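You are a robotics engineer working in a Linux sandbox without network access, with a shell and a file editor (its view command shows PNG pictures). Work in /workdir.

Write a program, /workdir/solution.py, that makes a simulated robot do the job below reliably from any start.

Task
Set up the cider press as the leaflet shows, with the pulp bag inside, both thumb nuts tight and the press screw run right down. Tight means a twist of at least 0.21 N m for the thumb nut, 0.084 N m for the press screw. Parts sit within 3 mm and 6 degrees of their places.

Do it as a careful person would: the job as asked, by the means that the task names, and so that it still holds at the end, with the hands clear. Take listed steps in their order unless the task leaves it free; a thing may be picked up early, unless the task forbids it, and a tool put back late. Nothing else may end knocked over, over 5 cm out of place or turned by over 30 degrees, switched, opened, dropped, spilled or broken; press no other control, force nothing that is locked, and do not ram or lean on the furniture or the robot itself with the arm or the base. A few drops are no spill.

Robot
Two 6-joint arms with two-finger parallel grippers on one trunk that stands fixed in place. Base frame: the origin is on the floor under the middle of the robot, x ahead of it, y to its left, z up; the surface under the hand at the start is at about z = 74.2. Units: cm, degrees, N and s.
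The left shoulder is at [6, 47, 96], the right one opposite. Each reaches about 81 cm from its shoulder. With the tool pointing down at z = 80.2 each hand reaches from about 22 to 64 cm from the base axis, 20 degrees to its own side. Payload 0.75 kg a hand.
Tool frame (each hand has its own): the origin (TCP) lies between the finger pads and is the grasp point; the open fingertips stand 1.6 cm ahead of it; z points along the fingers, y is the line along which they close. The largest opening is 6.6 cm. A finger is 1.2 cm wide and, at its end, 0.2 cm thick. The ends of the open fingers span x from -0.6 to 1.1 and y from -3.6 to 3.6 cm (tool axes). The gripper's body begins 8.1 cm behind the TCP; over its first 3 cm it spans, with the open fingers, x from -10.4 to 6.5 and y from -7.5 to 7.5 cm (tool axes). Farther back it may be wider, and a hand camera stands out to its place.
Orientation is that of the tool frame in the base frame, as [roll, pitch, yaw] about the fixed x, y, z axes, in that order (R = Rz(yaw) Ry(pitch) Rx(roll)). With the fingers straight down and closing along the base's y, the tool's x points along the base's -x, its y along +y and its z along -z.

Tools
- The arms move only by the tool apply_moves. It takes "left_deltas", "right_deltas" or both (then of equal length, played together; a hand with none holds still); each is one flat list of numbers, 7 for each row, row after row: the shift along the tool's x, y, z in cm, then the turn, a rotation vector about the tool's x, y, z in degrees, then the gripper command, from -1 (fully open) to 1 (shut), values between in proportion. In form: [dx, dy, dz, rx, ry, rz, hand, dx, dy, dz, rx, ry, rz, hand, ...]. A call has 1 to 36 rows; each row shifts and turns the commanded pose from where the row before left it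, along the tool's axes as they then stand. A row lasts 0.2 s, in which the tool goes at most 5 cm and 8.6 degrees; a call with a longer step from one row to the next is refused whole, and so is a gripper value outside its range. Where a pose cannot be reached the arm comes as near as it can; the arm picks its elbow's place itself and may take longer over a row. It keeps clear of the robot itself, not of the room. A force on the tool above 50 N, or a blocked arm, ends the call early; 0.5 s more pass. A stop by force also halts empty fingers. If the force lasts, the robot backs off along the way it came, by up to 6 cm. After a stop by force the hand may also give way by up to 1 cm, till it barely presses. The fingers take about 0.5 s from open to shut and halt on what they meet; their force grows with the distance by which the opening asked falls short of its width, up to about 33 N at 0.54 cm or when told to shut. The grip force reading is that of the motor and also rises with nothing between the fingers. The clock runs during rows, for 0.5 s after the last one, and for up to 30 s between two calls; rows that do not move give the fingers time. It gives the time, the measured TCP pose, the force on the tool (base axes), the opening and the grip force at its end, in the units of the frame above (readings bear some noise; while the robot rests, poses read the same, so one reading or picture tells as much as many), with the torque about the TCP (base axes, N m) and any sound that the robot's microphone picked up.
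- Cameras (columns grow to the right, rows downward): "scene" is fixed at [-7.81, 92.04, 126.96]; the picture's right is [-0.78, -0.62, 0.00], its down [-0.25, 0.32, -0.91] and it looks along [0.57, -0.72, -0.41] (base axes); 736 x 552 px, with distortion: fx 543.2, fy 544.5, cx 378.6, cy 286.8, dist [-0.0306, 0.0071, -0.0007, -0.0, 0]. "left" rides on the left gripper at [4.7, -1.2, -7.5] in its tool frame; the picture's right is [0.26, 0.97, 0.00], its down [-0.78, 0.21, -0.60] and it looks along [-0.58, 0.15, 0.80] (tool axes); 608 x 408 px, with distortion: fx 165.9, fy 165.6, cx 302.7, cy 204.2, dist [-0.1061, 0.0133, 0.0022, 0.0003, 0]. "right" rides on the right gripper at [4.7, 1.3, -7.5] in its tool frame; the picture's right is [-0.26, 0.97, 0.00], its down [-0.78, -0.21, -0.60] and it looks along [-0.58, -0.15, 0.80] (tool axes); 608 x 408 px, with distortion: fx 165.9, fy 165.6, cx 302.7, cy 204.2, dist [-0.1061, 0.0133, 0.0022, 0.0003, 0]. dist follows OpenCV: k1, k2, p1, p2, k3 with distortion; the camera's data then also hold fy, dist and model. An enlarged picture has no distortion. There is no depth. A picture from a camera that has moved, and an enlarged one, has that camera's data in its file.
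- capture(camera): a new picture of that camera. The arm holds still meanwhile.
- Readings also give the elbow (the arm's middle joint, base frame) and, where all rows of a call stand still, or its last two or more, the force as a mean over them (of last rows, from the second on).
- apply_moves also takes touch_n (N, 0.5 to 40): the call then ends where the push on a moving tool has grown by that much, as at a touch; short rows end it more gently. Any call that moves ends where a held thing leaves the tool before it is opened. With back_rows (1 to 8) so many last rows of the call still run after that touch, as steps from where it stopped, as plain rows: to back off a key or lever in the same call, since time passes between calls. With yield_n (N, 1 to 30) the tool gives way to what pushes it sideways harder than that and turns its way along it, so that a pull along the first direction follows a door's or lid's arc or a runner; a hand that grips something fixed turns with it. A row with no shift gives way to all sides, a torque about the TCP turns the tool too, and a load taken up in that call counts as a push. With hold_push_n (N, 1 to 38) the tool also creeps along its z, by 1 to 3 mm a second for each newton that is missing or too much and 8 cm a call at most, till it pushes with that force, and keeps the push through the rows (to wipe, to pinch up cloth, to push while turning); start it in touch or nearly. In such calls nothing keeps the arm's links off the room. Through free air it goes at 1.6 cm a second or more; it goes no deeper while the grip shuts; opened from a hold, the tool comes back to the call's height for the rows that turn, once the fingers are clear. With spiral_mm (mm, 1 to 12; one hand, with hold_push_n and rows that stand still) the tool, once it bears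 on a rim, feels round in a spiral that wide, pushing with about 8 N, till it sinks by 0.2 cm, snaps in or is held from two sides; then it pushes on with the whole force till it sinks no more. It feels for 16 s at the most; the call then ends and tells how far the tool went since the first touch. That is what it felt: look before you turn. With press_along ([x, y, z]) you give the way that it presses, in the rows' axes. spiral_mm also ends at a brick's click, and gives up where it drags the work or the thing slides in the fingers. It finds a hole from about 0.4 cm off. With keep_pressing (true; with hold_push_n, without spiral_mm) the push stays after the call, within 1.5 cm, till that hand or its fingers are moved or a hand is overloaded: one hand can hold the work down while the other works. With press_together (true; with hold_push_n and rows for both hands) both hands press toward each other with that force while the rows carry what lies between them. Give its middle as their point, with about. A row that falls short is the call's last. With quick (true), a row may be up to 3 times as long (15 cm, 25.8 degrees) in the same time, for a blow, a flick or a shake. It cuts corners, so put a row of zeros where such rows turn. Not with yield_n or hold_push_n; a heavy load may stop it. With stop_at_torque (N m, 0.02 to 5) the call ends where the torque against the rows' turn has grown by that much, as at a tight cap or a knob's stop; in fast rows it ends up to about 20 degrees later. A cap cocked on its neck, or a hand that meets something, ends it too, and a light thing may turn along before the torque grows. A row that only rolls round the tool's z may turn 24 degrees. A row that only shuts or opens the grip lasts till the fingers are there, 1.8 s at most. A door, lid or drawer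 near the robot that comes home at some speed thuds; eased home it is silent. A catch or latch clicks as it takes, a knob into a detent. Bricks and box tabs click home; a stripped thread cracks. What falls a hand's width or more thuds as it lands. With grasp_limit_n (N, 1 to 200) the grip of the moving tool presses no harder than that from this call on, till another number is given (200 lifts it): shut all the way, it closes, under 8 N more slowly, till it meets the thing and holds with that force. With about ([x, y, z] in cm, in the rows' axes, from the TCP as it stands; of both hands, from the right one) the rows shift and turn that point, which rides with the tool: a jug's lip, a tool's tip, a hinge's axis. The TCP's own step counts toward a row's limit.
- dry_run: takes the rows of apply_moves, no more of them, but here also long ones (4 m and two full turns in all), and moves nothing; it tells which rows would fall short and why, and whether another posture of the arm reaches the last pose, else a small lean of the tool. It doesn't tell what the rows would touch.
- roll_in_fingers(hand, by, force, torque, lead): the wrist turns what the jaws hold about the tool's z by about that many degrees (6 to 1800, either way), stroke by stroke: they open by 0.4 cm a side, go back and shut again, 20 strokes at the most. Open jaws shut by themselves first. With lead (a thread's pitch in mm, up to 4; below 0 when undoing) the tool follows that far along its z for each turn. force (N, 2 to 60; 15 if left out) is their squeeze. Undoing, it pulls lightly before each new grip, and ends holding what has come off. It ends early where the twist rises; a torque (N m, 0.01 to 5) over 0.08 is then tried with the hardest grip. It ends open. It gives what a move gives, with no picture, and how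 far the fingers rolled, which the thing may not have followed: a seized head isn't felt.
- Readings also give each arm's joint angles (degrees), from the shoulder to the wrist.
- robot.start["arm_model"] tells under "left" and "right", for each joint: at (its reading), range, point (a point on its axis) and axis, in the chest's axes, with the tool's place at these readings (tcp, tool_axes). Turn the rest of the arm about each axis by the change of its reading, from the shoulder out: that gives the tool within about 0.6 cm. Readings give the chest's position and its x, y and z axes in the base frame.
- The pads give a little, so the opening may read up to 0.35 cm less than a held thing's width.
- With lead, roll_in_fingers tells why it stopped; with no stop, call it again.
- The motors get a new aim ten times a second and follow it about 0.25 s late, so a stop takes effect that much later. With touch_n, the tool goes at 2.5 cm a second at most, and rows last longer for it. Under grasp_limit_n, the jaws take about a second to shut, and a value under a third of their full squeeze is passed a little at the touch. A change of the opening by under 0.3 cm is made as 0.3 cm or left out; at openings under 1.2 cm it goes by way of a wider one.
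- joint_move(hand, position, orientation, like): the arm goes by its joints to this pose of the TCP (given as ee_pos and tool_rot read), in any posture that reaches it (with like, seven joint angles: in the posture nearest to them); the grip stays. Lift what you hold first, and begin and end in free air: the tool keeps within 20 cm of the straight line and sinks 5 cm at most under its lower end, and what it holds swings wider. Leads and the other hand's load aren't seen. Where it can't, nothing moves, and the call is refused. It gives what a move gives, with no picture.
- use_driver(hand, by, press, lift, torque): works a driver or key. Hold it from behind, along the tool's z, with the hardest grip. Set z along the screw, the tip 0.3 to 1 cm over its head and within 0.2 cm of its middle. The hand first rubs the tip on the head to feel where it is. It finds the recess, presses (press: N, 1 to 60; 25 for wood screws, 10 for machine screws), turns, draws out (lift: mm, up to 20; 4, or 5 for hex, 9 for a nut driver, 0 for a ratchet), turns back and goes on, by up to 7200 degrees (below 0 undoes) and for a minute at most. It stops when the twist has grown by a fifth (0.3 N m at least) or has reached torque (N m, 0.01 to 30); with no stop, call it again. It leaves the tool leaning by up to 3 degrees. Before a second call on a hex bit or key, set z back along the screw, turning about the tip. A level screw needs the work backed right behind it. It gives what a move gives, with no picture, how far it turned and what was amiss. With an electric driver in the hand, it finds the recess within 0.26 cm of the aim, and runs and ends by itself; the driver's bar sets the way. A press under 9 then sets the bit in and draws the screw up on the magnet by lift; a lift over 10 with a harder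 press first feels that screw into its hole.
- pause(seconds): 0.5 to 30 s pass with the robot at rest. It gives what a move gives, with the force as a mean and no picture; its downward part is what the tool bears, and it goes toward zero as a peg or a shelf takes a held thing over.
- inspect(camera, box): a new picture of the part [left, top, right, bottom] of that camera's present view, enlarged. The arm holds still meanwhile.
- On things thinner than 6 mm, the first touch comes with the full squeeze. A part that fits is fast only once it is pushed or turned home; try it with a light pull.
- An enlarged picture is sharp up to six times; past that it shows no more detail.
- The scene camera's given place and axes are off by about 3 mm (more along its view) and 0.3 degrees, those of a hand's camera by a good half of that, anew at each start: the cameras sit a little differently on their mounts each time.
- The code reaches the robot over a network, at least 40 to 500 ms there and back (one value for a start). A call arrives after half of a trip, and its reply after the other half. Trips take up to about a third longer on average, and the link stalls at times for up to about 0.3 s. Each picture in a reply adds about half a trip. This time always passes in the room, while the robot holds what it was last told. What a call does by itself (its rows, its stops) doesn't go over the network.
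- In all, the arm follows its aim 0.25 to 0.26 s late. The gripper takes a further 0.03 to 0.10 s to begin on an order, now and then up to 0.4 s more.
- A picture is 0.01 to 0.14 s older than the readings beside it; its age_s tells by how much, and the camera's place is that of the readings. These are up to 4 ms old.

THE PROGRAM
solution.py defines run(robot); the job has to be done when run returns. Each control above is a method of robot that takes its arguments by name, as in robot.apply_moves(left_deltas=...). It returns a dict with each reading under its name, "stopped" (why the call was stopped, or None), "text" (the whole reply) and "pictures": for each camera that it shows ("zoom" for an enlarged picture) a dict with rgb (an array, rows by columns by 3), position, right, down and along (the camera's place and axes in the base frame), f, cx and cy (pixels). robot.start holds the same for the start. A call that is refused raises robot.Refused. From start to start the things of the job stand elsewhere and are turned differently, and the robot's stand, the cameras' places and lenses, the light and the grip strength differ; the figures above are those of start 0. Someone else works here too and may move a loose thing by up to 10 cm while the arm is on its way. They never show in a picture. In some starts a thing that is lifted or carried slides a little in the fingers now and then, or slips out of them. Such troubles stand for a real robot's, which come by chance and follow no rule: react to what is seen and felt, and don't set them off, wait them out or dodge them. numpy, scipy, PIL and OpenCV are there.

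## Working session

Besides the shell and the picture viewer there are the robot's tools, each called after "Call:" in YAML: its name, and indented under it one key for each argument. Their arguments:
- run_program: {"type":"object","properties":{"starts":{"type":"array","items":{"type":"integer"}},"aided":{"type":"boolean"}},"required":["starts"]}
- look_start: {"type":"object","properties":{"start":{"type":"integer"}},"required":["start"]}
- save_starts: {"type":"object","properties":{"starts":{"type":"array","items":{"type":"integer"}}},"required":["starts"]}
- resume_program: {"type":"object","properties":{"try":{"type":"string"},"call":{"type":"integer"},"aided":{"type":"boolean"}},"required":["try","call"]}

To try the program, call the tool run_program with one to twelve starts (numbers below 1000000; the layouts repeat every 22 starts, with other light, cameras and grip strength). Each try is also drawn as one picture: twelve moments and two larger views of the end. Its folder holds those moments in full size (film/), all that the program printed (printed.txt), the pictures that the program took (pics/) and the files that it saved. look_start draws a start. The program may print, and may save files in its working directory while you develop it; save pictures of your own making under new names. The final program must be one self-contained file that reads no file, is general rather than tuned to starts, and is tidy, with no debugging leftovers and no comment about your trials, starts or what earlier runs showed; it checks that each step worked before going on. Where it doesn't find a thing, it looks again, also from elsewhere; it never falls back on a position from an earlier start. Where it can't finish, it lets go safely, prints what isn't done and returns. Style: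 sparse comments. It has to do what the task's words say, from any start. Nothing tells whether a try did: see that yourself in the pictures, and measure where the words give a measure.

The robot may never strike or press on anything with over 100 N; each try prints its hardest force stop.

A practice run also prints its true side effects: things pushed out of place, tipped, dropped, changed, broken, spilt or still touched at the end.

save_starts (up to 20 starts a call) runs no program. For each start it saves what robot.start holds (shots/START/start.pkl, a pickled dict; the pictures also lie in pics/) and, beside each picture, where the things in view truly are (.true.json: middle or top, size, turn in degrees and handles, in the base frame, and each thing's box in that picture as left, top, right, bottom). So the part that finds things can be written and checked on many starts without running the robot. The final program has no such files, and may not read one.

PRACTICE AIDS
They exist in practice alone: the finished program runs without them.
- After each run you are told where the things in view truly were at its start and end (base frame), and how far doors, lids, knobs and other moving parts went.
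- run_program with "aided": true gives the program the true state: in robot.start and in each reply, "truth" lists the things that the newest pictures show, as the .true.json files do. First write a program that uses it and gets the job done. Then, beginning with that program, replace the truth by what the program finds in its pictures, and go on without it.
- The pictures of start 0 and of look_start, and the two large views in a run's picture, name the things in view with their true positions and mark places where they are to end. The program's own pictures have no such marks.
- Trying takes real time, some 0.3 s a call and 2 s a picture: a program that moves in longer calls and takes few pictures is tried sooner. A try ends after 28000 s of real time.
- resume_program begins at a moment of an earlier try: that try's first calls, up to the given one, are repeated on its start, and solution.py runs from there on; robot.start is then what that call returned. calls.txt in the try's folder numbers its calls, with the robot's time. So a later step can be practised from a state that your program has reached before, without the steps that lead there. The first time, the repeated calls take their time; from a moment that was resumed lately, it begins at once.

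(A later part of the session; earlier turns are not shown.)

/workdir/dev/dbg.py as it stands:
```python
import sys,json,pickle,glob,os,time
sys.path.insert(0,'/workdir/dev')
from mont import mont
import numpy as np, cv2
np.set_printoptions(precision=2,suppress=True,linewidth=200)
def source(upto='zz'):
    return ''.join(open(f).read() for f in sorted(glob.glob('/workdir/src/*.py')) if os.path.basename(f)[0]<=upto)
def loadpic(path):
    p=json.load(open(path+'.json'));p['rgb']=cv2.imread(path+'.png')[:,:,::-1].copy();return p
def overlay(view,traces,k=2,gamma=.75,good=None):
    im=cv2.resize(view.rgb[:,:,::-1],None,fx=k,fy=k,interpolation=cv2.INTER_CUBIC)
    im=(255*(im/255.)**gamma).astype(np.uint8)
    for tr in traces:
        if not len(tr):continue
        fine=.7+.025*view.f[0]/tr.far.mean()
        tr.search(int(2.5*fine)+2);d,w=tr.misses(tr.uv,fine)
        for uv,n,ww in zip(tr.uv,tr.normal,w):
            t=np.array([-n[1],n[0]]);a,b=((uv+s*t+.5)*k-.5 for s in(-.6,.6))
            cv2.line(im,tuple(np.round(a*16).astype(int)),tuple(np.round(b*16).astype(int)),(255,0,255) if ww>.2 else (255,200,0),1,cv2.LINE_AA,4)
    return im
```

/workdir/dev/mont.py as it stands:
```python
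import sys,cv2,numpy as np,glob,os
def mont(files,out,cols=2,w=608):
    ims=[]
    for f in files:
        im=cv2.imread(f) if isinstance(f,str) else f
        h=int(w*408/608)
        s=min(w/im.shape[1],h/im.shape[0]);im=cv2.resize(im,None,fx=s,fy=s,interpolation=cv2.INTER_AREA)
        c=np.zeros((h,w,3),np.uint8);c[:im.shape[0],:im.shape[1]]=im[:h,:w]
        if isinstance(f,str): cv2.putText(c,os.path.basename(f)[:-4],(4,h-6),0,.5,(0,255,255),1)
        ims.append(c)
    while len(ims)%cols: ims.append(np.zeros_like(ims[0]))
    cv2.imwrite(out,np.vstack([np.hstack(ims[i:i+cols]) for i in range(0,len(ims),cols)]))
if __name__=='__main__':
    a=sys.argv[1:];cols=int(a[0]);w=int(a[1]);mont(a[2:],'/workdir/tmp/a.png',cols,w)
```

```bash
cd /workdir && sed -n 857,1260p runs/035_start127/log.txt | grep '^#' | sed 's/dq .* F/F/; s/array//g; s/  */ /g; s/\[ /[/g; s/ \]/]/g; s/\([0-9]\.[0-9][0-9]\)[0-9]*/\1/g' | grep -v "close_in\|trial\| obs \|OBS" | cut -c1-210 | head -150
```

```text
#477 t908 STAGE s8 True cpu 97
#477 t908 fetch stave right -1.32 False
#478 t913 mv l 14 [25.82 35.22 108.67] err [-0.17 0.21 0.32] F [2. -0. 1.] 
#478 t913 pick right stave [0. 0. 5.05] tilt 61.87 cant 0.0 cost -3.52 -1.32
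#479 t919 mv r 27 [40.16 -9.51 89.] err [0.2 -0.39 -0.86] F [-0. 0. 1.] 
#480 t919 ob 267 r f280 stave 0.92 [-0.27 -0.37 -0.11 0.61 -0.05 -1.31] TE[-0.78 -0.42 0.28] tilt 0/1 rack 0.86 [-0.44 -0.16 -0.03 -0.18 0.04 -0.79]
#481 t922 mv r 8 [39.7 -9.43 82.98] err [0.02 0.08 0.18] F [-2. -1. 1.] 
#482 t922 ob 268 r f295 stave 0.94 [0.04 0.01 -0.05 -0.31 0.25 0.25] TE[-0.73 -0.34 0.3] tilt 0/0 rack 0.76 [0.01 0. -0.02 -0.2 0.04 -0.39]
#483 t925 mv r 5 [40.33 -7.59 81.67] err [0.14 -0.05 -0.11] F [-1. -1. 3.] 
#484 t926 mv r 3 [40.4 -7.07 81.51] err [0.08 -0.05 -0.] F [-2. -1. 2.] 
#485 t926 ob 269 r f248 stave 0.76 [-0.03 -0.1 0.05 0.12 -0.13 -0.2] TE[-0.78 -0.46 0.34] tilt 0/1 rack 0.57 [-0.17 -0.02 0.02 -0.01 -0.16 -0.79]
#486 t928 mv r 4 [40.56 -5.71 80.68] err [-0.04 0.06 -0.12] F [-2. -2. 1.] 
#487 t930 mv r 3 [40.71 -5.3 80.53] err [-0.01 -0.05 0.02] F [-1. -3. 1.] 
#488 t931 grip stave 0.85 0.95
#489 t933 mv r 6 [40.71 -5.29 83.83] err [-0.01 -0.03 -0.2] F [2. 2. -2.] 
#490 t937 mv l 15 [26.23 15.95 108.17] err [0.23 -0.05 -0.5] F [-2. 1. -1.] 
#491 t940 mv r 9 [34.95 2.97 98.14] err [-0.06 -0.02 -0.06] F [0. 0. -2.] 
#492 t943 mv l 10 [34.83 4.49 109.53] err [0.14 0.11 -0.05] F [-2. 3. -1.] 
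#493 t943 ob 270 l f586 stave 0.79 [-0.1 0.64 0.53 -1.87 -0.64 1.56] TE[-0.49 0.15 0.82] tilt 0/2
#493 t943 ob 271 l f586 stave 0.84 [-0. 0.31 -0.29 -0.1 -0.02 0.52] TE[-0.44 -0.09 0.43] tilt 0/0
#493 t943 ob 272 l f586 stave 0.67 [-0.16 0.83 0.69 -1.67 -0.53 1.41] TE[-0.45 0.06 0.61] tilt 0/2
#493 t943 ob 273 l f586 stave 0.83 [0.07 0.08 -0.59 -0.13 -0.04 0.52] TE[-0.47 -0.04 0.52] tilt 0/0
#493 t943 ob 274 l f586 stave 0.65 [-0.22 1.08 1.12 -1.81 -0.75 2.03] TE[-0.44 0.07 0.64] tilt 0/2
#494 t945 mv l 4 [34.75 4.17 107.5] err [0.03 -0.03 0.04] F [3. -3. 1.] 
#495 t947 mv l 3 [34.73 4.17 106.8] err [0.01 -0.02 -0.07] F [3. -4. 2.] 
#496 t947 ob 275 l f505 stave 0.85 [0.01 -0.02 -0.09 0.22 0.05 -0.05] TE[-0.43 -0.13 0.35] tilt 0/0
#496 t947 ob 276 l f505 stave 0.82 [0.09 -0.24 -0.29 0.13 0.03 -0.04] TE[-0.47 -0.06 0.5] tilt 0/0
#496 t947 ob 277 l f505 stave 0.85 [-0.06 0.2 0.13 0.27 0.05 -0.05] TE[-0.39 -0.2 0.23] tilt 0/0
#496 t947 ob 278 l f505 stave 0.74 [0.07 -0.03 -0.05 0.59 -0.35 1.79] TE[-0.62 0.39 1.06] tilt 0/1
#496 t947 ob 279 l f505 stave 0.83 [-0.14 0.41 0.33 0.38 0.08 -0.07] TE[-0.35 -0.28 0.08] tilt 0/0
#497 t950 mv l 4 [34.96 3.58 104.79] err [0.09 0.12 -0.09] F [-1. 1. 0.] 
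#498 t951 mv l 3 [34.76 3.42 104.3] err [-0.11 -0.04 0.01] F [2. -3. 1.] 
#499 t952 grip stave 0.85 0.95
#501 t955 mv r 5 [36.05 -3.17 101.54] err [0.11 -0.08 0.16] F [2. 3. -1.] 
#502 t958 mv r 6 [35.99 -13.12 101.77] err [-0.06 0.05 0.23] F [3. 2. -1.] 
#502 t958 goal stave -3.28
#502 t958 tight way -0.38 best -0.4; start [35. 3. 104.] base 3.7/3.7 room 35 [-51. 23. 62. -12. 82. 27.]; end [39. 14. 92.] stave 0.6/0.6 room 43 [-39. 17. 96. -13. 55. 33.]; mid [39. 14. 92.] stave 0.6/0.6 ro
#503 t964 mv l 18 [39.19 13.9 92.14] err [-0.11 -0.21 -0.01] F [1. -1. 2.] 
#504 t964 ob 280 l f378 stave 0.91 [0.02 -0.01 0.08 -0.3 -0.3 -0.05] TE[-0.43 -0.19 0.38] tilt 1/1 base 0.90 [-0.03 0.01 -0.01 0.01 -0.05 -0.04] TE[-0.42 -0.32 0.05] tilt 0/0
#504 t964 ob 281 l f378 stave 0.92 [0.16 -0.24 -0.03 -0.62 -0.54 -0.21] TE[-0.49 -0.1 0.57] tilt 1/1 base 0.90 [-0.03 0.02 -0. 0.01 -0.05 -0.03] TE[-0.42 -0.32 0.06] tilt 0/0
#504 t964 ob 282 l f378 stave 0.88 [-0.07 0.23 0.16 0.18 -0.29 -0.09] TE[-0.35 -0.28 0.17] tilt 1/0 base 0.90 [-0.02 0.01 -0.01 -0.01 -0.05 -0.07] TE[-0.42 -0.31 0.05] tilt 0/0
#504 t964 ob 283 l f378 stave 0.86 [0.14 -0.15 -0.15 0.52 -0.11 0.81] TE[-0.64 0.16 0.75] tilt 1/0 base 0.90 [-0.03 0.02 0.01 0.01 -0.05 -0.06] TE[-0.42 -0.32 0.06] tilt 0/0
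#504 t964 ob 284 l f378 stave 0.85 [-0.21 0.47 0.34 0.28 -0.2 -0.1] TE[-0.31 -0.34 0.05] tilt 1/0 base 0.90 [-0.02 0.01 -0.02 -0.01 -0.05 -0.07] TE[-0.42 -0.31 0.04] tilt 0/0
#505 t968 mv l 2 [39.15 14.21 91.99] err [-0.05 -0.01 0.01] F [3. -2. -1.] 
#506 t969 mv l 3 [39.1 14.3 91.16] err [-0.1 0.08 -0.23] F [-0. 2. 1.] 
#507 t969 ob 285 l f405 stave 0.91 [-0.1 -0.01 0.04 -0.17 0.42 -0.04] TE[-0.34 -0.33 0.2] tilt 0/1 base 0.89 [-0.01 -0.01 -0. -0.02 -0.04 -0.] TE[-0.44 -0.31 0.04] tilt 0/0
#507 t969 ob 286 l f405 stave 0.92 [-0.06 0.03 -0.08 0.78 0.65 0.17] TE[-0.45 -0.1 0.37] tilt 0/1 base 0.90 [-0.01 -0.01 0. -0.01 -0.04 0.01] TE[-0.44 -0.32 0.05] tilt 0/0
#507 t969 ob 287 l f405 stave 0.91 [-0.24 0.23 0.24 -0.12 0.48 0.02] TE[-0.31 -0.39 0.09] tilt 0/1 base 0.89 [-0.01 -0.01 -0.01 -0.02 -0.04 -0.] TE[-0.44 -0.31 0.04] tilt 0/0
#507 t969 ob 288 l f405 stave 0.92 [0.07 -0.18 -0.08 0.09 0.14 0.13] TE[-0.54 0.04 0.68] tilt 0/1 base 0.90 [-0.01 -0.01 0. -0.01 -0.04 0.02] TE[-0.44 -0.32 0.05] tilt 0/0
#507 t969 ob 289 l f405 stave 0.73 [-0.2 0.28 0.2 -0. 0.15 -0.87] TE[-0.13 -0.63 -0.24] tilt 0/0 base 0.89 [-0.01 -0.01 -0.01 -0.02 -0.04 -0.01] TE[-0.44 -0.31 0.04] tilt 0/0
#508 t973 mv l 3 [39.27 14.03 91.23] err [-0.01 -0.02 0.17] F [3. -2. -1.] 
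#509 t974 mv l 3 [39.24 13.97 90.49] err [-0.04 -0.07 0.03] F [0. -0. 1.] 
#510 t975 mv l 1 [39.25 14.02 90.24] err [-0.04 -0.03 -0.22] F [0. -1. -0.] 
#511 t977 mv l 2 [39.29 14.07 90.52] err [0.01 0.03 0.06] F [-1. -0. -1.] 
#512 t979 mv l 6 [39.67 13.88 90.22] err [0.39 -0.17 1.06] F [-1. 4. 15.] 
#512 t979 lower stave 0 2.27 2.12 [-0.39 0.17 0. 0.9 1.05 -0.11] [-1.1 3.5 15.]
#513 t981 mv l 4 [39.33 14.06 91.31] err [0.04 0.02 0.15] F [1. -1. -3.] 
#514 t981 ob 290 l f376 stave 0.92 [-0.09 -0.1 -0.06 -0.04 0.8 -0.19] TE[-0.42 -0.23 0.25] tilt 0/1 base 0.89 [-0. 0. -0. -0.03 -0.05 -0.03] TE[-0.46 -0.3 0.03] tilt 0/0
#514 t981 ob 291 l f376 stave 0.77 [0.05 -0.3 0.05 -1. -0.1 -0.04] TE[-0.55 -0.03 0.64] tilt 0/1 base 0.90 [-0. 0. -0. -0.03 -0.05 -0.03] TE[-0.47 -0.3 0.03] tilt 0/0
#514 t981 ob 292 l f376 stave 0.90 [-0.23 0.14 0.13 0.04 0.88 -0.13] TE[-0.38 -0.29 0.14] tilt 0/1 base 0.89 [-0. -0. -0. -0.03 -0.05 -0.03] TE[-0.46 -0.31 0.03] tilt 0/0
#514 t981 ob 293 l f376 stave 0.80 [-0.17 0.01 0.02 0.79 1.01 1.31] TE[-0.83 0.39 0.91] tilt 0/1 base 0.89 [0. -0. -0. -0.02 -0.04 -0.02] TE[-0.45 -0.31 0.04] tilt 0/0
#514 t981 ob 294 l f376 stave 0.88 [-0.34 0.39 0.29 0.26 0.79 0.35] TE[-0.31 -0.35 0.02] tilt 0/1 base 0.89 [-0. 0. -0.01 -0.03 -0.05 -0.03] TE[-0.46 -0.3 0.03] tilt 0/0
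#515 t984 mv l 2 [39.31 14.08 91.83] err [0.12 -0.07 0.02] F [2. -2. -1.] 
#516 t986 mv l 3 [39.1 14.2 91.19] err [-0.09 0.05 -0.02] F [0. 0. 1.] 
#517 t986 ob 295 l f381 stave 0.92 [0.04 0.01 -0.03 0.13 -0.12 0.07] TE[-0.37 -0.28 0.21] tilt 1/0 base 0.91 [-0.01 -0. -0. -0.02 -0.03 0.01] TE[-0.48 -0.3 0.02] tilt 0/0
#517 t986 ob 296 l f381 stave 0.93 [-0.12 0.13 -0.14 1.4 1.11 0.41] TE[-0.59 0.01 0.39] tilt 1/2 base 0.91 [-0. -0.01 -0. -0.01 -0.02 0.02] TE[-0.48 -0.3 0.03] tilt 0/0
#517 t986 ob 297 l f381 stave 0.91 [-0.11 0.24 0.16 0.17 -0.06 0.06] TE[-0.33 -0.33 0.11] tilt 1/0 base 0.91 [-0.01 -0. -0. -0.02 -0.03 0.01] TE[-0.48 -0.3 0.02] tilt 0/0
#517 t986 ob 298 l f381 stave 0.80 [0.01 -0.07 0.04 0.11 -0.05 1.13] TE[-0.76 0.23 0.85] tilt 1/0 base 0.91 [-0. -0.01 -0. -0.01 -0.03 0.02] TE[-0.48 -0.3 0.03] tilt 0/0
#517 t986 ob 299 l f381 stave 0.88 [-0.26 0.48 0.34 0.25 0.01 0.11] TE[-0.29 -0.4 0.] tilt 1/0 base 0.90 [-0. -0. -0.01 -0.02 -0.03 0.01] TE[-0.48 -0.3 0.02] tilt 0/0
#518 t989 mv l 1 [39.18 14.06 91.18] err [0.03 -0.12 0.05] F [-2. 0. 1.] 
#519 t990 mv l 3 [39.14 14.21 90.51] err [-0.01 0.03 -0.02] F [-0. 0. 0.] 
#520 t992 mv l 2 [39.25 14.23 90.69] err [0.09 0.05 0.16] F [3. -2. -1.] 
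#521 t993 mv l 2 [39.08 14.13 90.47] err [-0.08 -0.05 -0.06] F [0. 1. 1.] 
#522 t994 mv l 1 [39.05 14.21 90.45] err [-0.1 0.03 -0.08] F [-2. 2. -1.] 
#523 t996 mv l 2 [39.34 14.1 90.61] err [0.19 -0.08 0.08] F [-0. 0. -1.] 
#524 t997 mv l 2 [39.1 14.2 90.65] err [-0.06 0.02 0.12] F [2. -1. -1.] 
#525 t999 mv l 6 [39.17 14.17 89.26] err [0.02 -0. 0.03] F [1. 0. 2.] 
#525 t999 lower stave 1 1.25 2.12 [-0.02 0. 0. 0.14 0.12 -0.05] [0.7 0. 2.]
#526 t1001 mv l 4 [39.15 14.17 88.64] err [-0. -0.01 0.04] F [0. -0. 2.] 
#527 t1003 mv l 5 [39.2 14.11 88.1] err [0.05 -0.06 0.49] F [-2. 3. 10.] 
#527 t1003 seated stave 0.09 [-0.05 0.07 0. 0.53 0.31 0.08] [-2.5 3.3 10.3]
#529 t1006 mv l 6 [39.04 13.94 91.9] err [-0.06 -0.14 0.19] F [1. -1. -1.] 
#530 t1006 ob 300 l f389 stave 0.79 [0.02 0.02 0.1 0.24 0.29 -0.41] TE[-0.37 -0.25 0.24] tilt 0/0 base 0.89 [0.01 -0.01 0.03 0.01 -0.03 -0.] TE[-0.49 -0.3 0.04] tilt 0/0
#530 t1006 check_seat stave 0 0.78 0.43 [0.03 0.07 0.58]
#530 t1006 STAGE s9 True cpu 111
#530 t1006 fetch hoop left -0.68 False
#531 t1013 mv r 23 [25.8 -35.04 108.69] err [-0.2 -0.04 0.35] F [0. 2. -1.] 
#531 t1013 pick left hoop [0. 5.6 1.6] tilt 0.31 cant 0.0 cost 0.0 -0.68
#532 t1021 mv l 32 [55.73 63.01 81.13] err [-0.11 -0.26 -0.66] F [-1. -0. 0.] 
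#533 t1021 ob 301 l f265 hoop 0.93 [0.13 0.03 -0.01 0.15 0.17 -0.01] TE[0.14 -0.4 0.03] tilt 0/0
#534 t1023 mv l 4 [55.99 62.94 79.61] err [0.04 -0.35 0.02] F [-2. 0. 2.] 
#535 t1025 mv l 3 [56.14 63.25 79.12] err [0.18 -0.05 0.13] F [1. 0. 1.] 
#536 t1025 ob 302 l f231 hoop 0.94 [-0.02 -0.01 -0.01 0.01 0. 0.02] TE[0.13 -0.42 0.02] tilt 0/0
#537 t1027 mv l 4 [55.99 63.33 77.43] err [0.05 0.04 0.05] F [-1. -0. 1.] 
#538 t1028 mv l 3 [55.9 63.27 76.68] err [-0.03 -0.02 -0.1] F [-1. -1. 1.] 
#539 t1029 grip hoop 1.63 1.63
#540 t1032 mv l 6 [55.66 63.29 79.26] err [-0.29 -0.05 -0.88] F [-0. -0. -6.] 
#540 t1032 goal hoop -1.42
#541 t1039 mv l 31 [45.92 21.31 92.56] err [-0.23 0.12 -0.25] F [-0. -0. -2.] 
#542 t1039 ob 303 l f213 hoop 0.93 [-0.16 0.02 0.07 -0.84 -0.01 -0.84] TE[-0.35 -0.35 -0.06] tilt 1/1 base 0.74 [0.13 -0.01 -0.01 -0.06 -0.14 -0.31] TE[-0.45 -0.28 0.03] tilt 0/0
#543 t1042 mv l 3 [46.57 21.55 92.52] err [0.26 0.39 0.01] F [-3. 1. -3.] 
#544 t1043 mv l 3 [46.39 21.33 91.91] err [0.09 0.17 0.] F [0. 0. -3.] 
#545 t1043 ob 304 l f214 hoop 0.93 [-0.01 0. 0. -0.03 -0.02 -0.56] TE[-0.26 -0.37 -0.03] tilt 1/1 base 0.79 [0.04 -0.01 0. -0.05 -0.05 -0.06] TE[-0.44 -0.26 0.02] tilt 0/0
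#546 t1045 mv l 2 [46.28 21.11 91.8] err [0.01 -0.1 0.] F [0. -1. -3.] 
#547 t1047 mv l 3 [46.27 21.19 91.23] err [-0. -0.01 0.03] F [0. -0. -3.] 
#548 t1048 mv l 5 [46.26 21.2 90.38] err [-0.01 -0. 0.25] F [-1. 1. 0.] 
#548 t1048 lower hoop 0 0.15 0.57 [0.01 0. 0.01 0.05 -0.04 0.05] [-1. 0.7 0.]
#549 t1050 mv l 5 [46.27 21.24 91.53] err [-0.01 0.03 -0.37] F [2. -1. -6.] 
#550 t1050 ob 305 l f214 hoop 0.95 [0. -0.01 0.01 -0.21 -0.04 -0.27] TE[-0.25 -0.31 -0.05] tilt 0/0 base 0.84 [0.01 -0.02 -0.02 0.02 0.05 -0.16] TE[-0.41 -0.29 0.01] tilt 0/0
#551 t1053 mv l 3 [46.31 21.23 92.32] err [0.01 0.05 -0.17] F [1. -0. -6.] 
#552 t1054 mv l 3 [46.27 21.18 92.14] err [-0.03 0. 0.25] F [0. -1. -3.] 
#553 t1054 ob 306 l f214 hoop 0.95 [-0. -0. 0.01 -0.02 -0.06 -0.37] TE[-0.31 -0.38 0.04] tilt 1/0 base 0.82 [-0.02 -0. -0.01 0.02 0.05 -0.02] TE[-0.4 -0.3 0.01] tilt 0/0
#554 t1056 mv l 2 [46.27 21.18 91.93] err [-0.02 0.01 0.15] F [-1. -0. -2.] 
#555 t1058 mv l 3 [46.31 21.2 91.27] err [0.03 0.02 0.09] F [-0. -0. -3.] 
#556 t1060 mv l 5 [46.32 21.16 90.34] err [0.04 -0.02 0.23] F [-1. 1. 3.] 
#556 t1060 lower hoop 1 0.14 0.57 [-0.04 0.02 0.02 0.28 0.25 -0.08] [-1.2 1.4 2.7]
#557 t1062 mv l 5 [46.29 21.16 91.54] err [0. -0.01 -0.35] F [1. -1. -6.] 
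#558 t1062 ob 307 l f214 hoop 0.94 [0. -0.01 0.03 -0.34 -0.14 -0.51] TE[-0.31 -0.31 -0.01] tilt 1/0 base 0.81 [0.02 -0. -0. -0.04 0.02 -0.08] TE[-0.37 -0.29 0.01] tilt 0/0
#559 t1064 mv l 3 [46.47 21.36 92.7] err [0.03 0.16 0.22] F [0. 0. -6.] 
#560 t1066 mv l 4 [46.53 21.16 92.12] err [0.09 -0.04 0.24] F [-1. -1. 2.] 
#561 t1066 ob 308 l f213 hoop 0.95 [0. 0. 0. -0.06 0. -0.29] TE[-0.33 -0.36 0.03] tilt 1/1 base 0.81 [-0.02 -0. -0. -0.05 0.01 0.06] TE[-0.39 -0.27 -0.] tilt 0/0
#562 t1068 mv l 2 [46.27 20.66 91.97] err [-0.11 -0.57 0.2] F [-0. -2. 10.] 
#563 t1069 mv l 4 [46.3 20.61 91.94] err [-0.09 -0.62 0.77] F [-3. -2. 12.] 
#564 t1071 mv l 4 [46.32 20.67 91.95] err [-0.06 -0.57 0.78] F [-3. -2. 17.] 
#565 t1074 mv l 11 [25.88 35.49 108.01] err [-0.13 0.5 -0.33] F [3. -1. -3.] 
#566 t1074 ob 309 l f213 hoop 0.89 [-0. -0. -0.02 -0.27 0.01 -0.48] TE[-0.25 -0.18 -0.12] tilt 1/1
#566 t1074 goal hoop -0.63
#567 t1079 mv l 17 [50.07 59.97 78.43] err [-0.1 -0.28 -0.45] F [-2. -1. -3.] 
#568 t1079 ob 310 l f213 hoop 0.88 [-0. -0.02 0.01 0.33 -0.13 -0.58] TE[0.11 -0.38 0.02] tilt 1/1
#569 t1081 mv l 2 [50.02 60.31 78.35] err [-0.1 0.05 -0.2] F [4. 1. -5.] 
#570 t1083 mv l 3 [49.87 60.11 77.79] err [-0.25 -0.15 -0.15] F [-2. 0. -3.] 
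#571 t1083 ob 311 l f213 hoop 0.92 [0.01 0. 0. -0.02 0.07 -0.25] TE[0.09 -0.35 -0.05] tilt 1/1
#572 t1085 mv l 2 [50.08 60.19 77.72] err [-0.01 -0.06 -0.13] F [2. 1. -6.] 
#573 t1086 mv l 3 [50.11 60.22 77.33] err [0.03 -0.03 0.09] F [-0. 0. -3.] 
#574 t1088 mv l 4 [50.29 60.27 76.82] err [0.21 0.02 0.22] F [-1. -0. -3.] 
#574 t1088 lower hoop 0 -0.04 0 [-0.21 -0.02 -0.01 -0.32 0.48 -0.1] [-1.4 -0.3 -2.8]
#574 t1088 seated hoop -0.04 [-0.21 -0.02 -0.01 -0.32 0.48 -0.1] [-1.4 -0.3 -2.8]
#576 t1092 mv l 6 [50.84 60.2 81.34] err [0.29 -0.02 0.42] F [0. 1. -2.] 
#577 t1092 ob 312 l f245 hoop 0.91 [0.17 0.05 -0.21 0.13 0.55 -0.05] TE[0.11 -0.32 0.12] tilt 0/0
#578 t1097 mv l 17 [42.89 18.27 109.82] err [-0.47 -0.11 -0.27] F [1. -1. -0.] 
#579 t1097 ob 313 l f306 base 0.74 [-0.04 -0.03 0.03 0.03 0. 0.31] TE[-0.43 -0.32 0.03] tilt 0/0
#579 t1097 fetch hoop left -0.66 False
#579 t1097 pick left hoop [0. -5.6 1.6] tilt 0.43 cant 0.0 cost 0.0 -0.66
#580 t1102 mv l 14 [52.25 49.37 81.77] err [0.2 -0.13 -0.05] F [-0. -0. 1.] 
#581 t1102 ob 314 l f312 hoop 0.91 [-0.09 0.02 -0.04 0.09 0.02 0.06] TE[0.05 -0.32 0.09] tilt 0/0
#582 t1104 mv l 4 [51.99 49.55 79.61] err [-0. 0.04 0.03] F [-0. 1. 1.] 
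#583 t1105 mv l 3 [51.95 49.42 78.87] err [-0.05 -0.1 -0.11] F [-0. 0. 1.] 
#584 t1105 ob 315 l f281 hoop 0.88 [0. -0.01 -0.02 0.06 -0.04 -0.1] TE[0.02 -0.32 0.07] tilt 0/0
#585 t1107 mv l 4 [52.01 49.55 77.35] err [0.04 0.04 -0.01] F [1. -1. 0.] 
#586 t1109 mv l 3 [52.06 49.53 76.79] err [0.1 0.02 0.03] F [0. 0. 1.] 
```

```bash
cd /workdir && cat dev/harness.py
```

```text
# ================================================================ DEV HARNESS
import sys, os, pickle, time, io
sys.path.insert(0, '/workdir/dev')
import dbg
cv2.setNumThreads(1)
np.set_printoptions(precision=2, suppress=True, linewidth=200)
class _P(pickle.Pickler):
    def persistent_id(s, o):
        if isinstance(o, type) and globals().get(o.__name__) is o and o.__module__ == View.__module__: return ('c', o.__name__)
        if isinstance(o, Rec) or getattr(o, 'is_robot', False) is True: return ('r', '')
class _U(pickle.Unpickler):
    robot = None
    def persistent_load(s, p): return globals()[p[1]] if p[0] == 'c' else s.robot
def dump(o, path):
    with open(path, 'wb') as f: _P(f).dump(o)
def load(path, robot=None):
    u = _U(open(path, 'rb')); u.robot = robot; return u.load()
_vi = View.__init__
def _vinit(s, picture): _vi(s, picture); s.pic = picture
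def _vset(s, st): _vinit(s, st[0]); s.__dict__.update(st[1])
View.__init__ = _vinit; View.__setstate__ = _vset
View.__getstate__ = lambda s: (s.pic, {k: v for k, v in s.__dict__.items() if k not in ('pic', 'rgb', 'smooth', 'gx', 'gy', 'maps')})
class Rec:
    n = 0; t = 0; truth = None; stage = ''
    def __init__(s, robot): s.r = robot; s.start = robot.start; s.Refused = robot.Refused; s.log = open('replies.txt', 'w'); s.t0 = time.time()
    def __getattr__(s, name):
        def f(**k):
            Rec.n += 1
            try: r = getattr(s.r, name)(**k)
            except s.Refused as e: print('REFUSED', Rec.n, name, e); raise
            Rec.t = r.get('time', Rec.t); Rec.truth = r.get('truth', Rec.truth); Rec.last = r
            notes = [l for l in r['text'].split('\n') if l and not l.startswith(('stops so far', 'time', 'left_', 'right_', 'chest', 'left joints', 'right joints', 'truth', 'picture', 'Picture'))] if name not in ('capture', 'inspect') else []
            if notes: log('  !', name, ' | '.join(notes)[:400])
            return r
        return f
_logf = None
def log(*a):
    global _logf
    if _logf is None: _logf = open('log.txt', 'w') if os.getcwd().startswith('/workdir/runs') else sys.stdout
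    if a[0] == 'tight way': a = (*a, why2(sys._getframe(1).f_locals))
    if a[0] == 'MISHAP':
        import traceback
        a = ('MISHAP', repr(a[1]), '>'.join('%s:%d' % (x.name, x.lineno) for x in traceback.extract_tb(a[1].__traceback__)[1:]), why(a[1]))
        if SAVE: dump(sys._getframe(1).f_locals['self'], 'mh_%04d.pkl' % Rec.n)
    print('#%d t%.0f' % (Rec.n, Rec.t), *a, file=_logf, flush=True)
_obs = Belief.observe; _depth = [0]; SAVE = os.getcwd().startswith('/workdir/runs'); _k = [0]
def _observe(s, arm, view, parts, *a, **k):
    if _depth[0] or not parts: return _obs(s, arm, view, parts, *a, **k)
    _k[0] += 1; tag = 'ob/%04d_%03d' % (Rec.n, _k[0])
    if SAVE: os.makedirs('ob', exist_ok=True); dump((s, arm, view, parts, a, k), tag + '.pkl')
    pre = {p: inv(arm.pose()) @ p.pose() for p in parts}; R = arm.pose()[:3, :3]
    _depth[0] += 1
    try: r = _obs(s, arm, view, parts, *a, **k)
    finally: _depth[0] -= 1
    def d(p):
        g = gap(pre[p], inv(arm.pose()) @ p.pose()); return np.r_[R @ g[:3], R @ g[3:]]
    log('  ob', _k[0], arm.side[0], 'f%d' % view.f[0], *['%s %.2f %s%s' % (p.name, r[p], d(p), terr(p)) for p in parts])
    if SAVE:
        im = dbg.overlay(view, s.trace(arm, view, parts).values(), 1.5)
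        cv2.putText(im, ' '.join('%s %.2f' % (p.name, r[p]) for p in parts), (4, 18), 0, .6, (0, 0, 255), 2); cv2.imwrite(tag + '.jpg', im)
    return r
Belief.observe = _observe
_fol = Arm.follow; MOVES = []
def _follow(s, path, free=True, **o):
    q0, c0, w0 = s.q.copy(), s.command.copy(), s.way.copy()
    plan = DROPS.get(Rec.stage)
    if plan and s.load() and s.grip == 1 and free and norm(gap(s.pose(), s.pose(path[-1]))[:3]) > 2.9:
        plan[0] -= 1
        if plan[0] <= 0:
            _fol(s, path[:max(1, int(len(path) * (1 + plan.pop(0))))]); part = s.load()[0]
            log('INJECT', part.name, part.body().mean(0) - s.belief.table * UP)
            s.fingers(min(s.held + 2, 6.6)); s.fingers(0); return 'still held'
    r = _fol(s, path, free, **o)
    e = gap(s.pose(path[-1]), s.pose())
    log('mv', s.side[0], len(path), s.pose()[:3, 3], 'err', e[:3], 'dq', path[-1] - q0, 'qerr', s.q - path[-1], 'F', s.force.round(0), r or '')
    if SAVE:
        with open('moves.pkl', 'ab') as f: pickle.dump(dict(side=s.side, q0=q0, c0=c0, w0=w0, path=np.array(path), q=s.q, way=s.way, play=s.play, free=free, F=s.force), f)
    return r
Arm.follow = _follow
def terr(p):
    P = np.concatenate([at(s.T, s.points) for s in p.solids]); c = p.point(*(P.min(0) + P.max(0)) / 2); ts = tru(p.name)
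    if not ts: return ''
    t = min(ts, key=lambda t: norm(t[0] - c)); m = t[0]
    if p.name == 'base': m = m + 0.79 * p.belief.scale * bearing(t[1] + 90)
    return ' TE%s tilt %s/%.0f' % (c - m, t[2], angle(p.pose()[:3, 2], UP)) if norm(m - c) < 12 else ''
def tru(name):
    return [(np.array(t['centre']), t['yaw'], t['tilt']) for t in Rec.truth or [] if name in t['name']]
NAMES = ['cal', 'kit', 'tow'] + ['s%d' % k for k in range(10)] + ['hoop', 'bag', 'plate', 'beam', 'nut0', 'nut1', 'screw', 'end']
SKIP, LAST, DROPS = (), 'end', {}
def _identify(s, arm, part, sights, middle, hints=(), _g=Bench.identify):
    if SAVE: dump((s, arm, part, sights, middle, hints, Rec.truth), 'id_%04d_%s.pkl' % (Rec.n, part.name))
    r = _g(s, arm, part, sights, middle, hints); log('found', part.name, part.known and terr(part)); return r
Bench.identify = _identify
def _survey(s, _g=Bench.survey):
    r = _g(s)
    if SAVE: dump((s, r, Rec.truth), 'sv_%04d.pkl' % Rec.n)
    return r
Bench.survey = _survey
def _trial(s, arm, part, T, sights, _t=Bench.trial):
    _depth[0] += 1
    try: r = _t(s, arm, part, T, sights)
    finally: _depth[0] -= 1
    log('     trial', terr(part)); return r
Bench.trial = _trial
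Arm.ahead = 1.05
def _slide(s, arm, part, marks, _t=Hands.follow_slide):
    views = []; pic = arm.picture
    def picture(*a):
        views.append(pic(*a)); del arm.picture
        if SAVE: dump((s, arm, part, marks, views[0]), 'fs_%04d.pkl' % Rec.n)
        return views[0]
    _depth[0] += 1; arm.picture = picture
    try: r = _t(s, arm, part, marks)
    finally: _depth[0] -= 1
    log('     follow_slide', r, terr(part))
    if SAVE: cv2.imwrite('ob/%04d_slide.jpg' % Rec.n, dbg.overlay(views[0], s.belief.trace(arm, views[0], [part, *marks]).values(), 1.5))
    return r
Hands.follow_slide = _slide
def run(robot):
    fresh = robot.start['time'] < 0.01; robot = Rec(robot); first = 0
    if fresh: J = Job(robot)
    else:
        f, *rest = next(l for l in open('/workdir/dev/resume.txt') if 'start%s/' % os.getcwd().split('start')[-1].split('_')[0] in l).split(); J = load(f, robot); J.__class__ = Job
        _, n, stage = os.path.basename(f)[:-4].split('_'); Rec.n = int(n)
        first = NAMES.index(rest[0]) if rest else NAMES.index(stage) + 1
        if 'PATCH' in globals(): PATCH(J)
    for name, step in list(zip(NAMES, J.steps()))[first:NAMES.index(LAST) + 1]:
        if name in SKIP: continue
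        Rec.stage = name
        ok = J.persist(*step[1:], **({'tries': TRIES} if 'TRIES' in globals() else {}))
        log('STAGE', name, ok, 'cpu %.0f' % time.process_time()); dump(J, 'cp_%04d_%s.pkl' % (Rec.n, name if ok else 'fail'))
        if not ok:
            print('FAILED', name)
            if not DROPS or name in NAMES[:3] or not J.persist(J.free_hands, tries=1): break
def why(e):
    tb = e.__traceback__
    while tb.tb_next: tb = tb.tb_next
    L = tb.tb_frame.f_locals
    return why2(L) if tb.tb_frame.f_code.co_name == 'travel' else ''
def why2(L):
    J, arm = L['self'], L['arm']
    def who(T):
        P = at(T, arm.shape()); c = min([(t.distance(P), getattr(t, 'name', 'arm')) for t in J.belief.parts + [J.other(arm)] if getattr(t, 'known', 1) and getattr(t, 'parent', 0) is not arm], key=lambda c: c[0])
        return '%s %s %.1f/%.1f room %.0f' % (T[:3, 3].round(0), c[1], c[0], J.clearance(arm, T), arm.spare(T))
    s = 'best %.1f\n start %s %s\n end %s %s' % (L['best'][0], who(L['ends'][0][0]), arm.q.round(0), who(L['T']), arm.joints_for(L['T']).round(0))
    if L['best'][1]: s += '\n mid ' + who(min(map(arm.pose, L['best'][1]), key=lambda T: J.clearance(arm, T))) + ' minroom %.0f' % min(map(arm.room, L['best'][1]))
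    return s.replace('\n', ';')
```

```bash
cd /workdir && ls runs/035_start127/ob/05[3-7]*.jpg | tr '\n' ' '; python3 dev/mont.py 2 760 runs/035_start127/ob/0545_304.jpg runs/035_start127/ob/0553_306.jpg runs/035_start127/ob/0561_308.jpg runs/035_start127/ob/0579_313.jpg
```

```text
runs/035_start127/ob/0530_300.jpg runs/035_start127/ob/0533_301.jpg runs/035_start127/ob/0536_302.jpg runs/035_start127/ob/0542_303.jpg runs/035_start127/ob/0545_304.jpg runs/035_start127/ob/0550_305.jpg runs/035_start127/ob/0553_306.jpg runs/035_start127/ob/0558_307.jpg runs/035_start127/ob/0561_308.jpg runs/035_start127/ob/0566_309.jpg runs/035_start127/ob/0568_310.jpg runs/035_start127/ob/0571_311.jpg runs/035_start127/ob/0577_312.jpg runs/035_start127/ob/0579_313.jpg 
```

View /workdir/tmp/a.png

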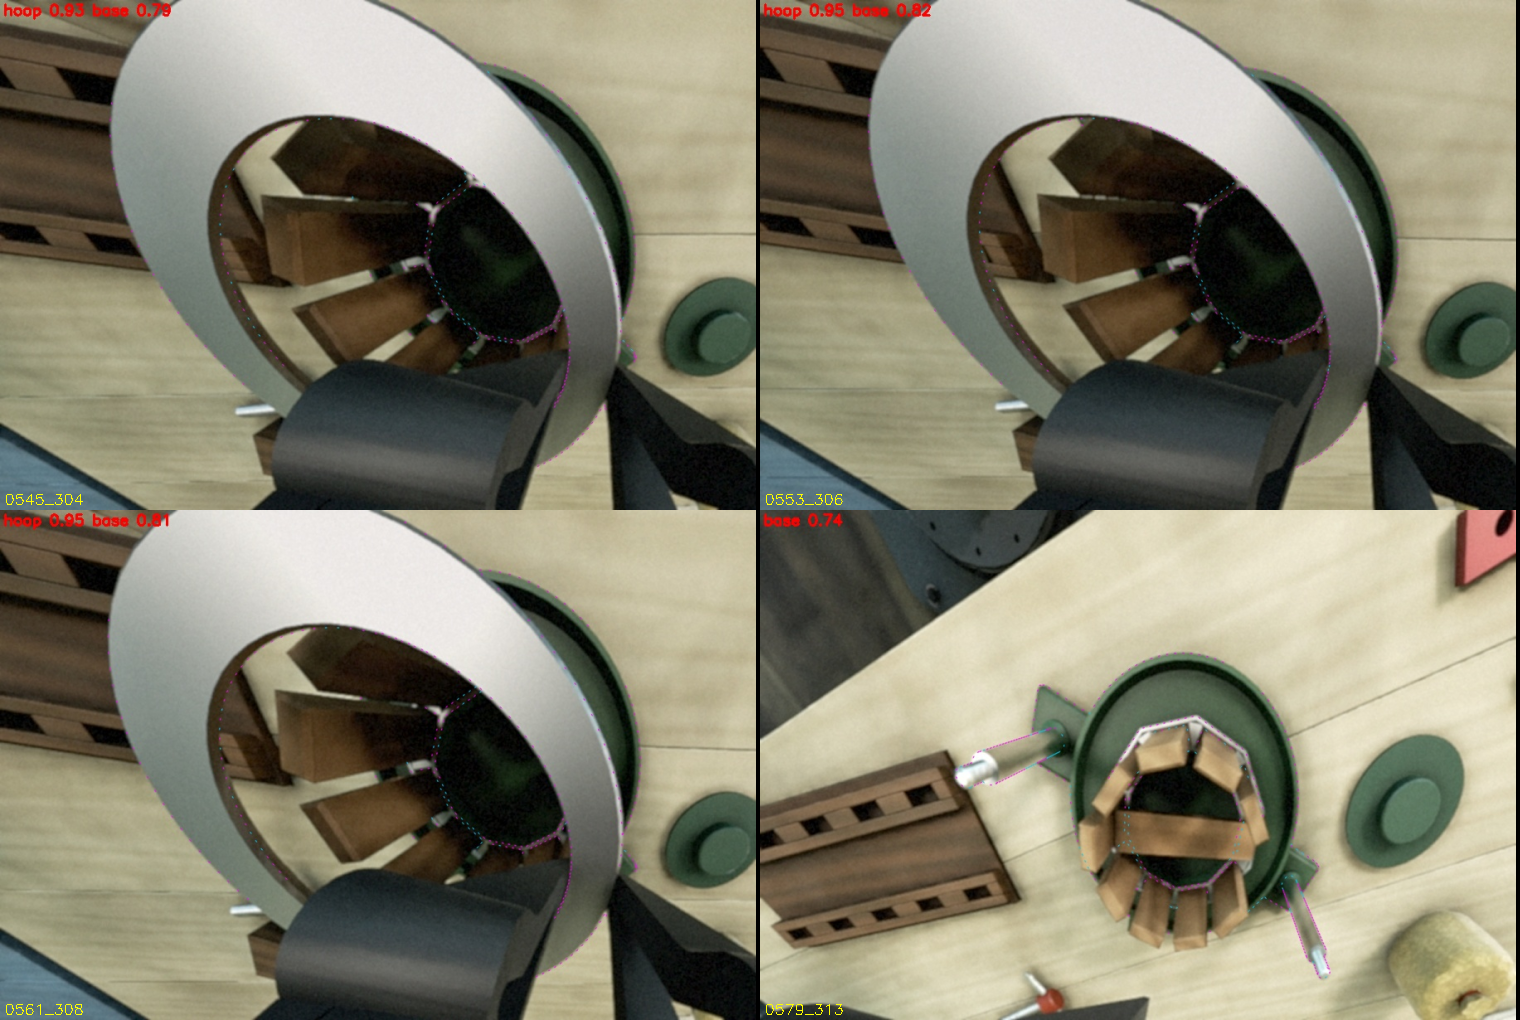

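```bash
cd /workdir && grep -n "  !" runs/035_start127/log.txt | cut -c1-200 | head -20; grep -h "lower hoop" runs/03[25]_*/log.txt | awk '$7>0.3{printf "%s:%.2f ", $5,$6}'; echo; python3 dev/mont.py 2 760 runs/035_start127/ob/0530_300.jpg runs/035_start127/ob/0542_303.jpg runs/035_start127/ob/0558_307.jpg runs/035_start127/ob/0566_309.jpg; grep -n "hoop" src/d_parts.py
```

```text
1148:#644 t1201   ! apply_moves stopped in row 9 (left hand): the force on the tool changed by as much as was asked; the commanded pose now lies on the row's line, as far along as the tool got
1160:#653 t1215   ! apply_moves stopped in row 6 (left hand): the force on the tool changed by as much as was asked; the commanded pose now lies on the row's line, as far along as the tool got
1874:#1176 t2151   ! apply_moves stopped in row 35 (left hand): the force on the tool changed by as much as was asked; the commanded pose now lies on the row's line, as far along as the tool got
1894:#1188 t2182   ! apply_moves stopped in row 12 (left hand): the force on the tool changed by as much as was asked; the commanded pose now lies on the row's line, as far along as the tool got
1976:#1223 t2270   ! apply_moves stopped in row 10 (left hand): the force on the tool changed by as much as was asked; the commanded pose now lies on the row's line, as far along as the tool got
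1994:#1234 t2301   ! apply_moves stopped in row 13 (left hand): the force on the tool changed by as much as was asked; the commanded pose now lies on the row's line, as far along as the tool got
2080:#1271 t2391   ! apply_moves stopped in row 12 (left hand): the force on the tool changed by as much as was asked; the commanded pose now lies on the row's line, as far along as the tool got
2100:#1283 t2423   ! apply_moves stopped in row 13 (left hand): the force on the tool changed by as much as was asked; the commanded pose now lies on the row's line, as far along as the tool got
2154:#1301 t2469   ! apply_moves stopped in row 8 (left hand): the force on the tool changed by as much as was asked; the commanded pose now lies on the row's line, as far along as the tool got
2198:#1326 t2513   ! apply_moves stopped in row 4 (left hand): the force on the tool passed its limit at 52 N (the readings are from after the stop); the commanded pose is now the measured one
0:0.12 0:0.06 0:0.15 1:0.03 0:0.03 0:-0.05 0:0.08 0:0.09 0:0.10 0:0.00 0:0.18 1:0.04 0:0.09 0:0.05 0:0.22 1:-0.04 0:0.19 1:0.13 0:0.03 0:0.12 0:0.01 0:0.08 0:0.15 1:0.12 0:0.09 0:0.08 0:0.13 1:0.08 0:0.05 0:0.16 1:0.15 0:0.19 1:0.37 2:0.16 3:0.15 4:0.03 
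44:def hoop_solids():
123:         "hoop": [lying(0), lying(180, height=HOOP_HEIGHT)],
```

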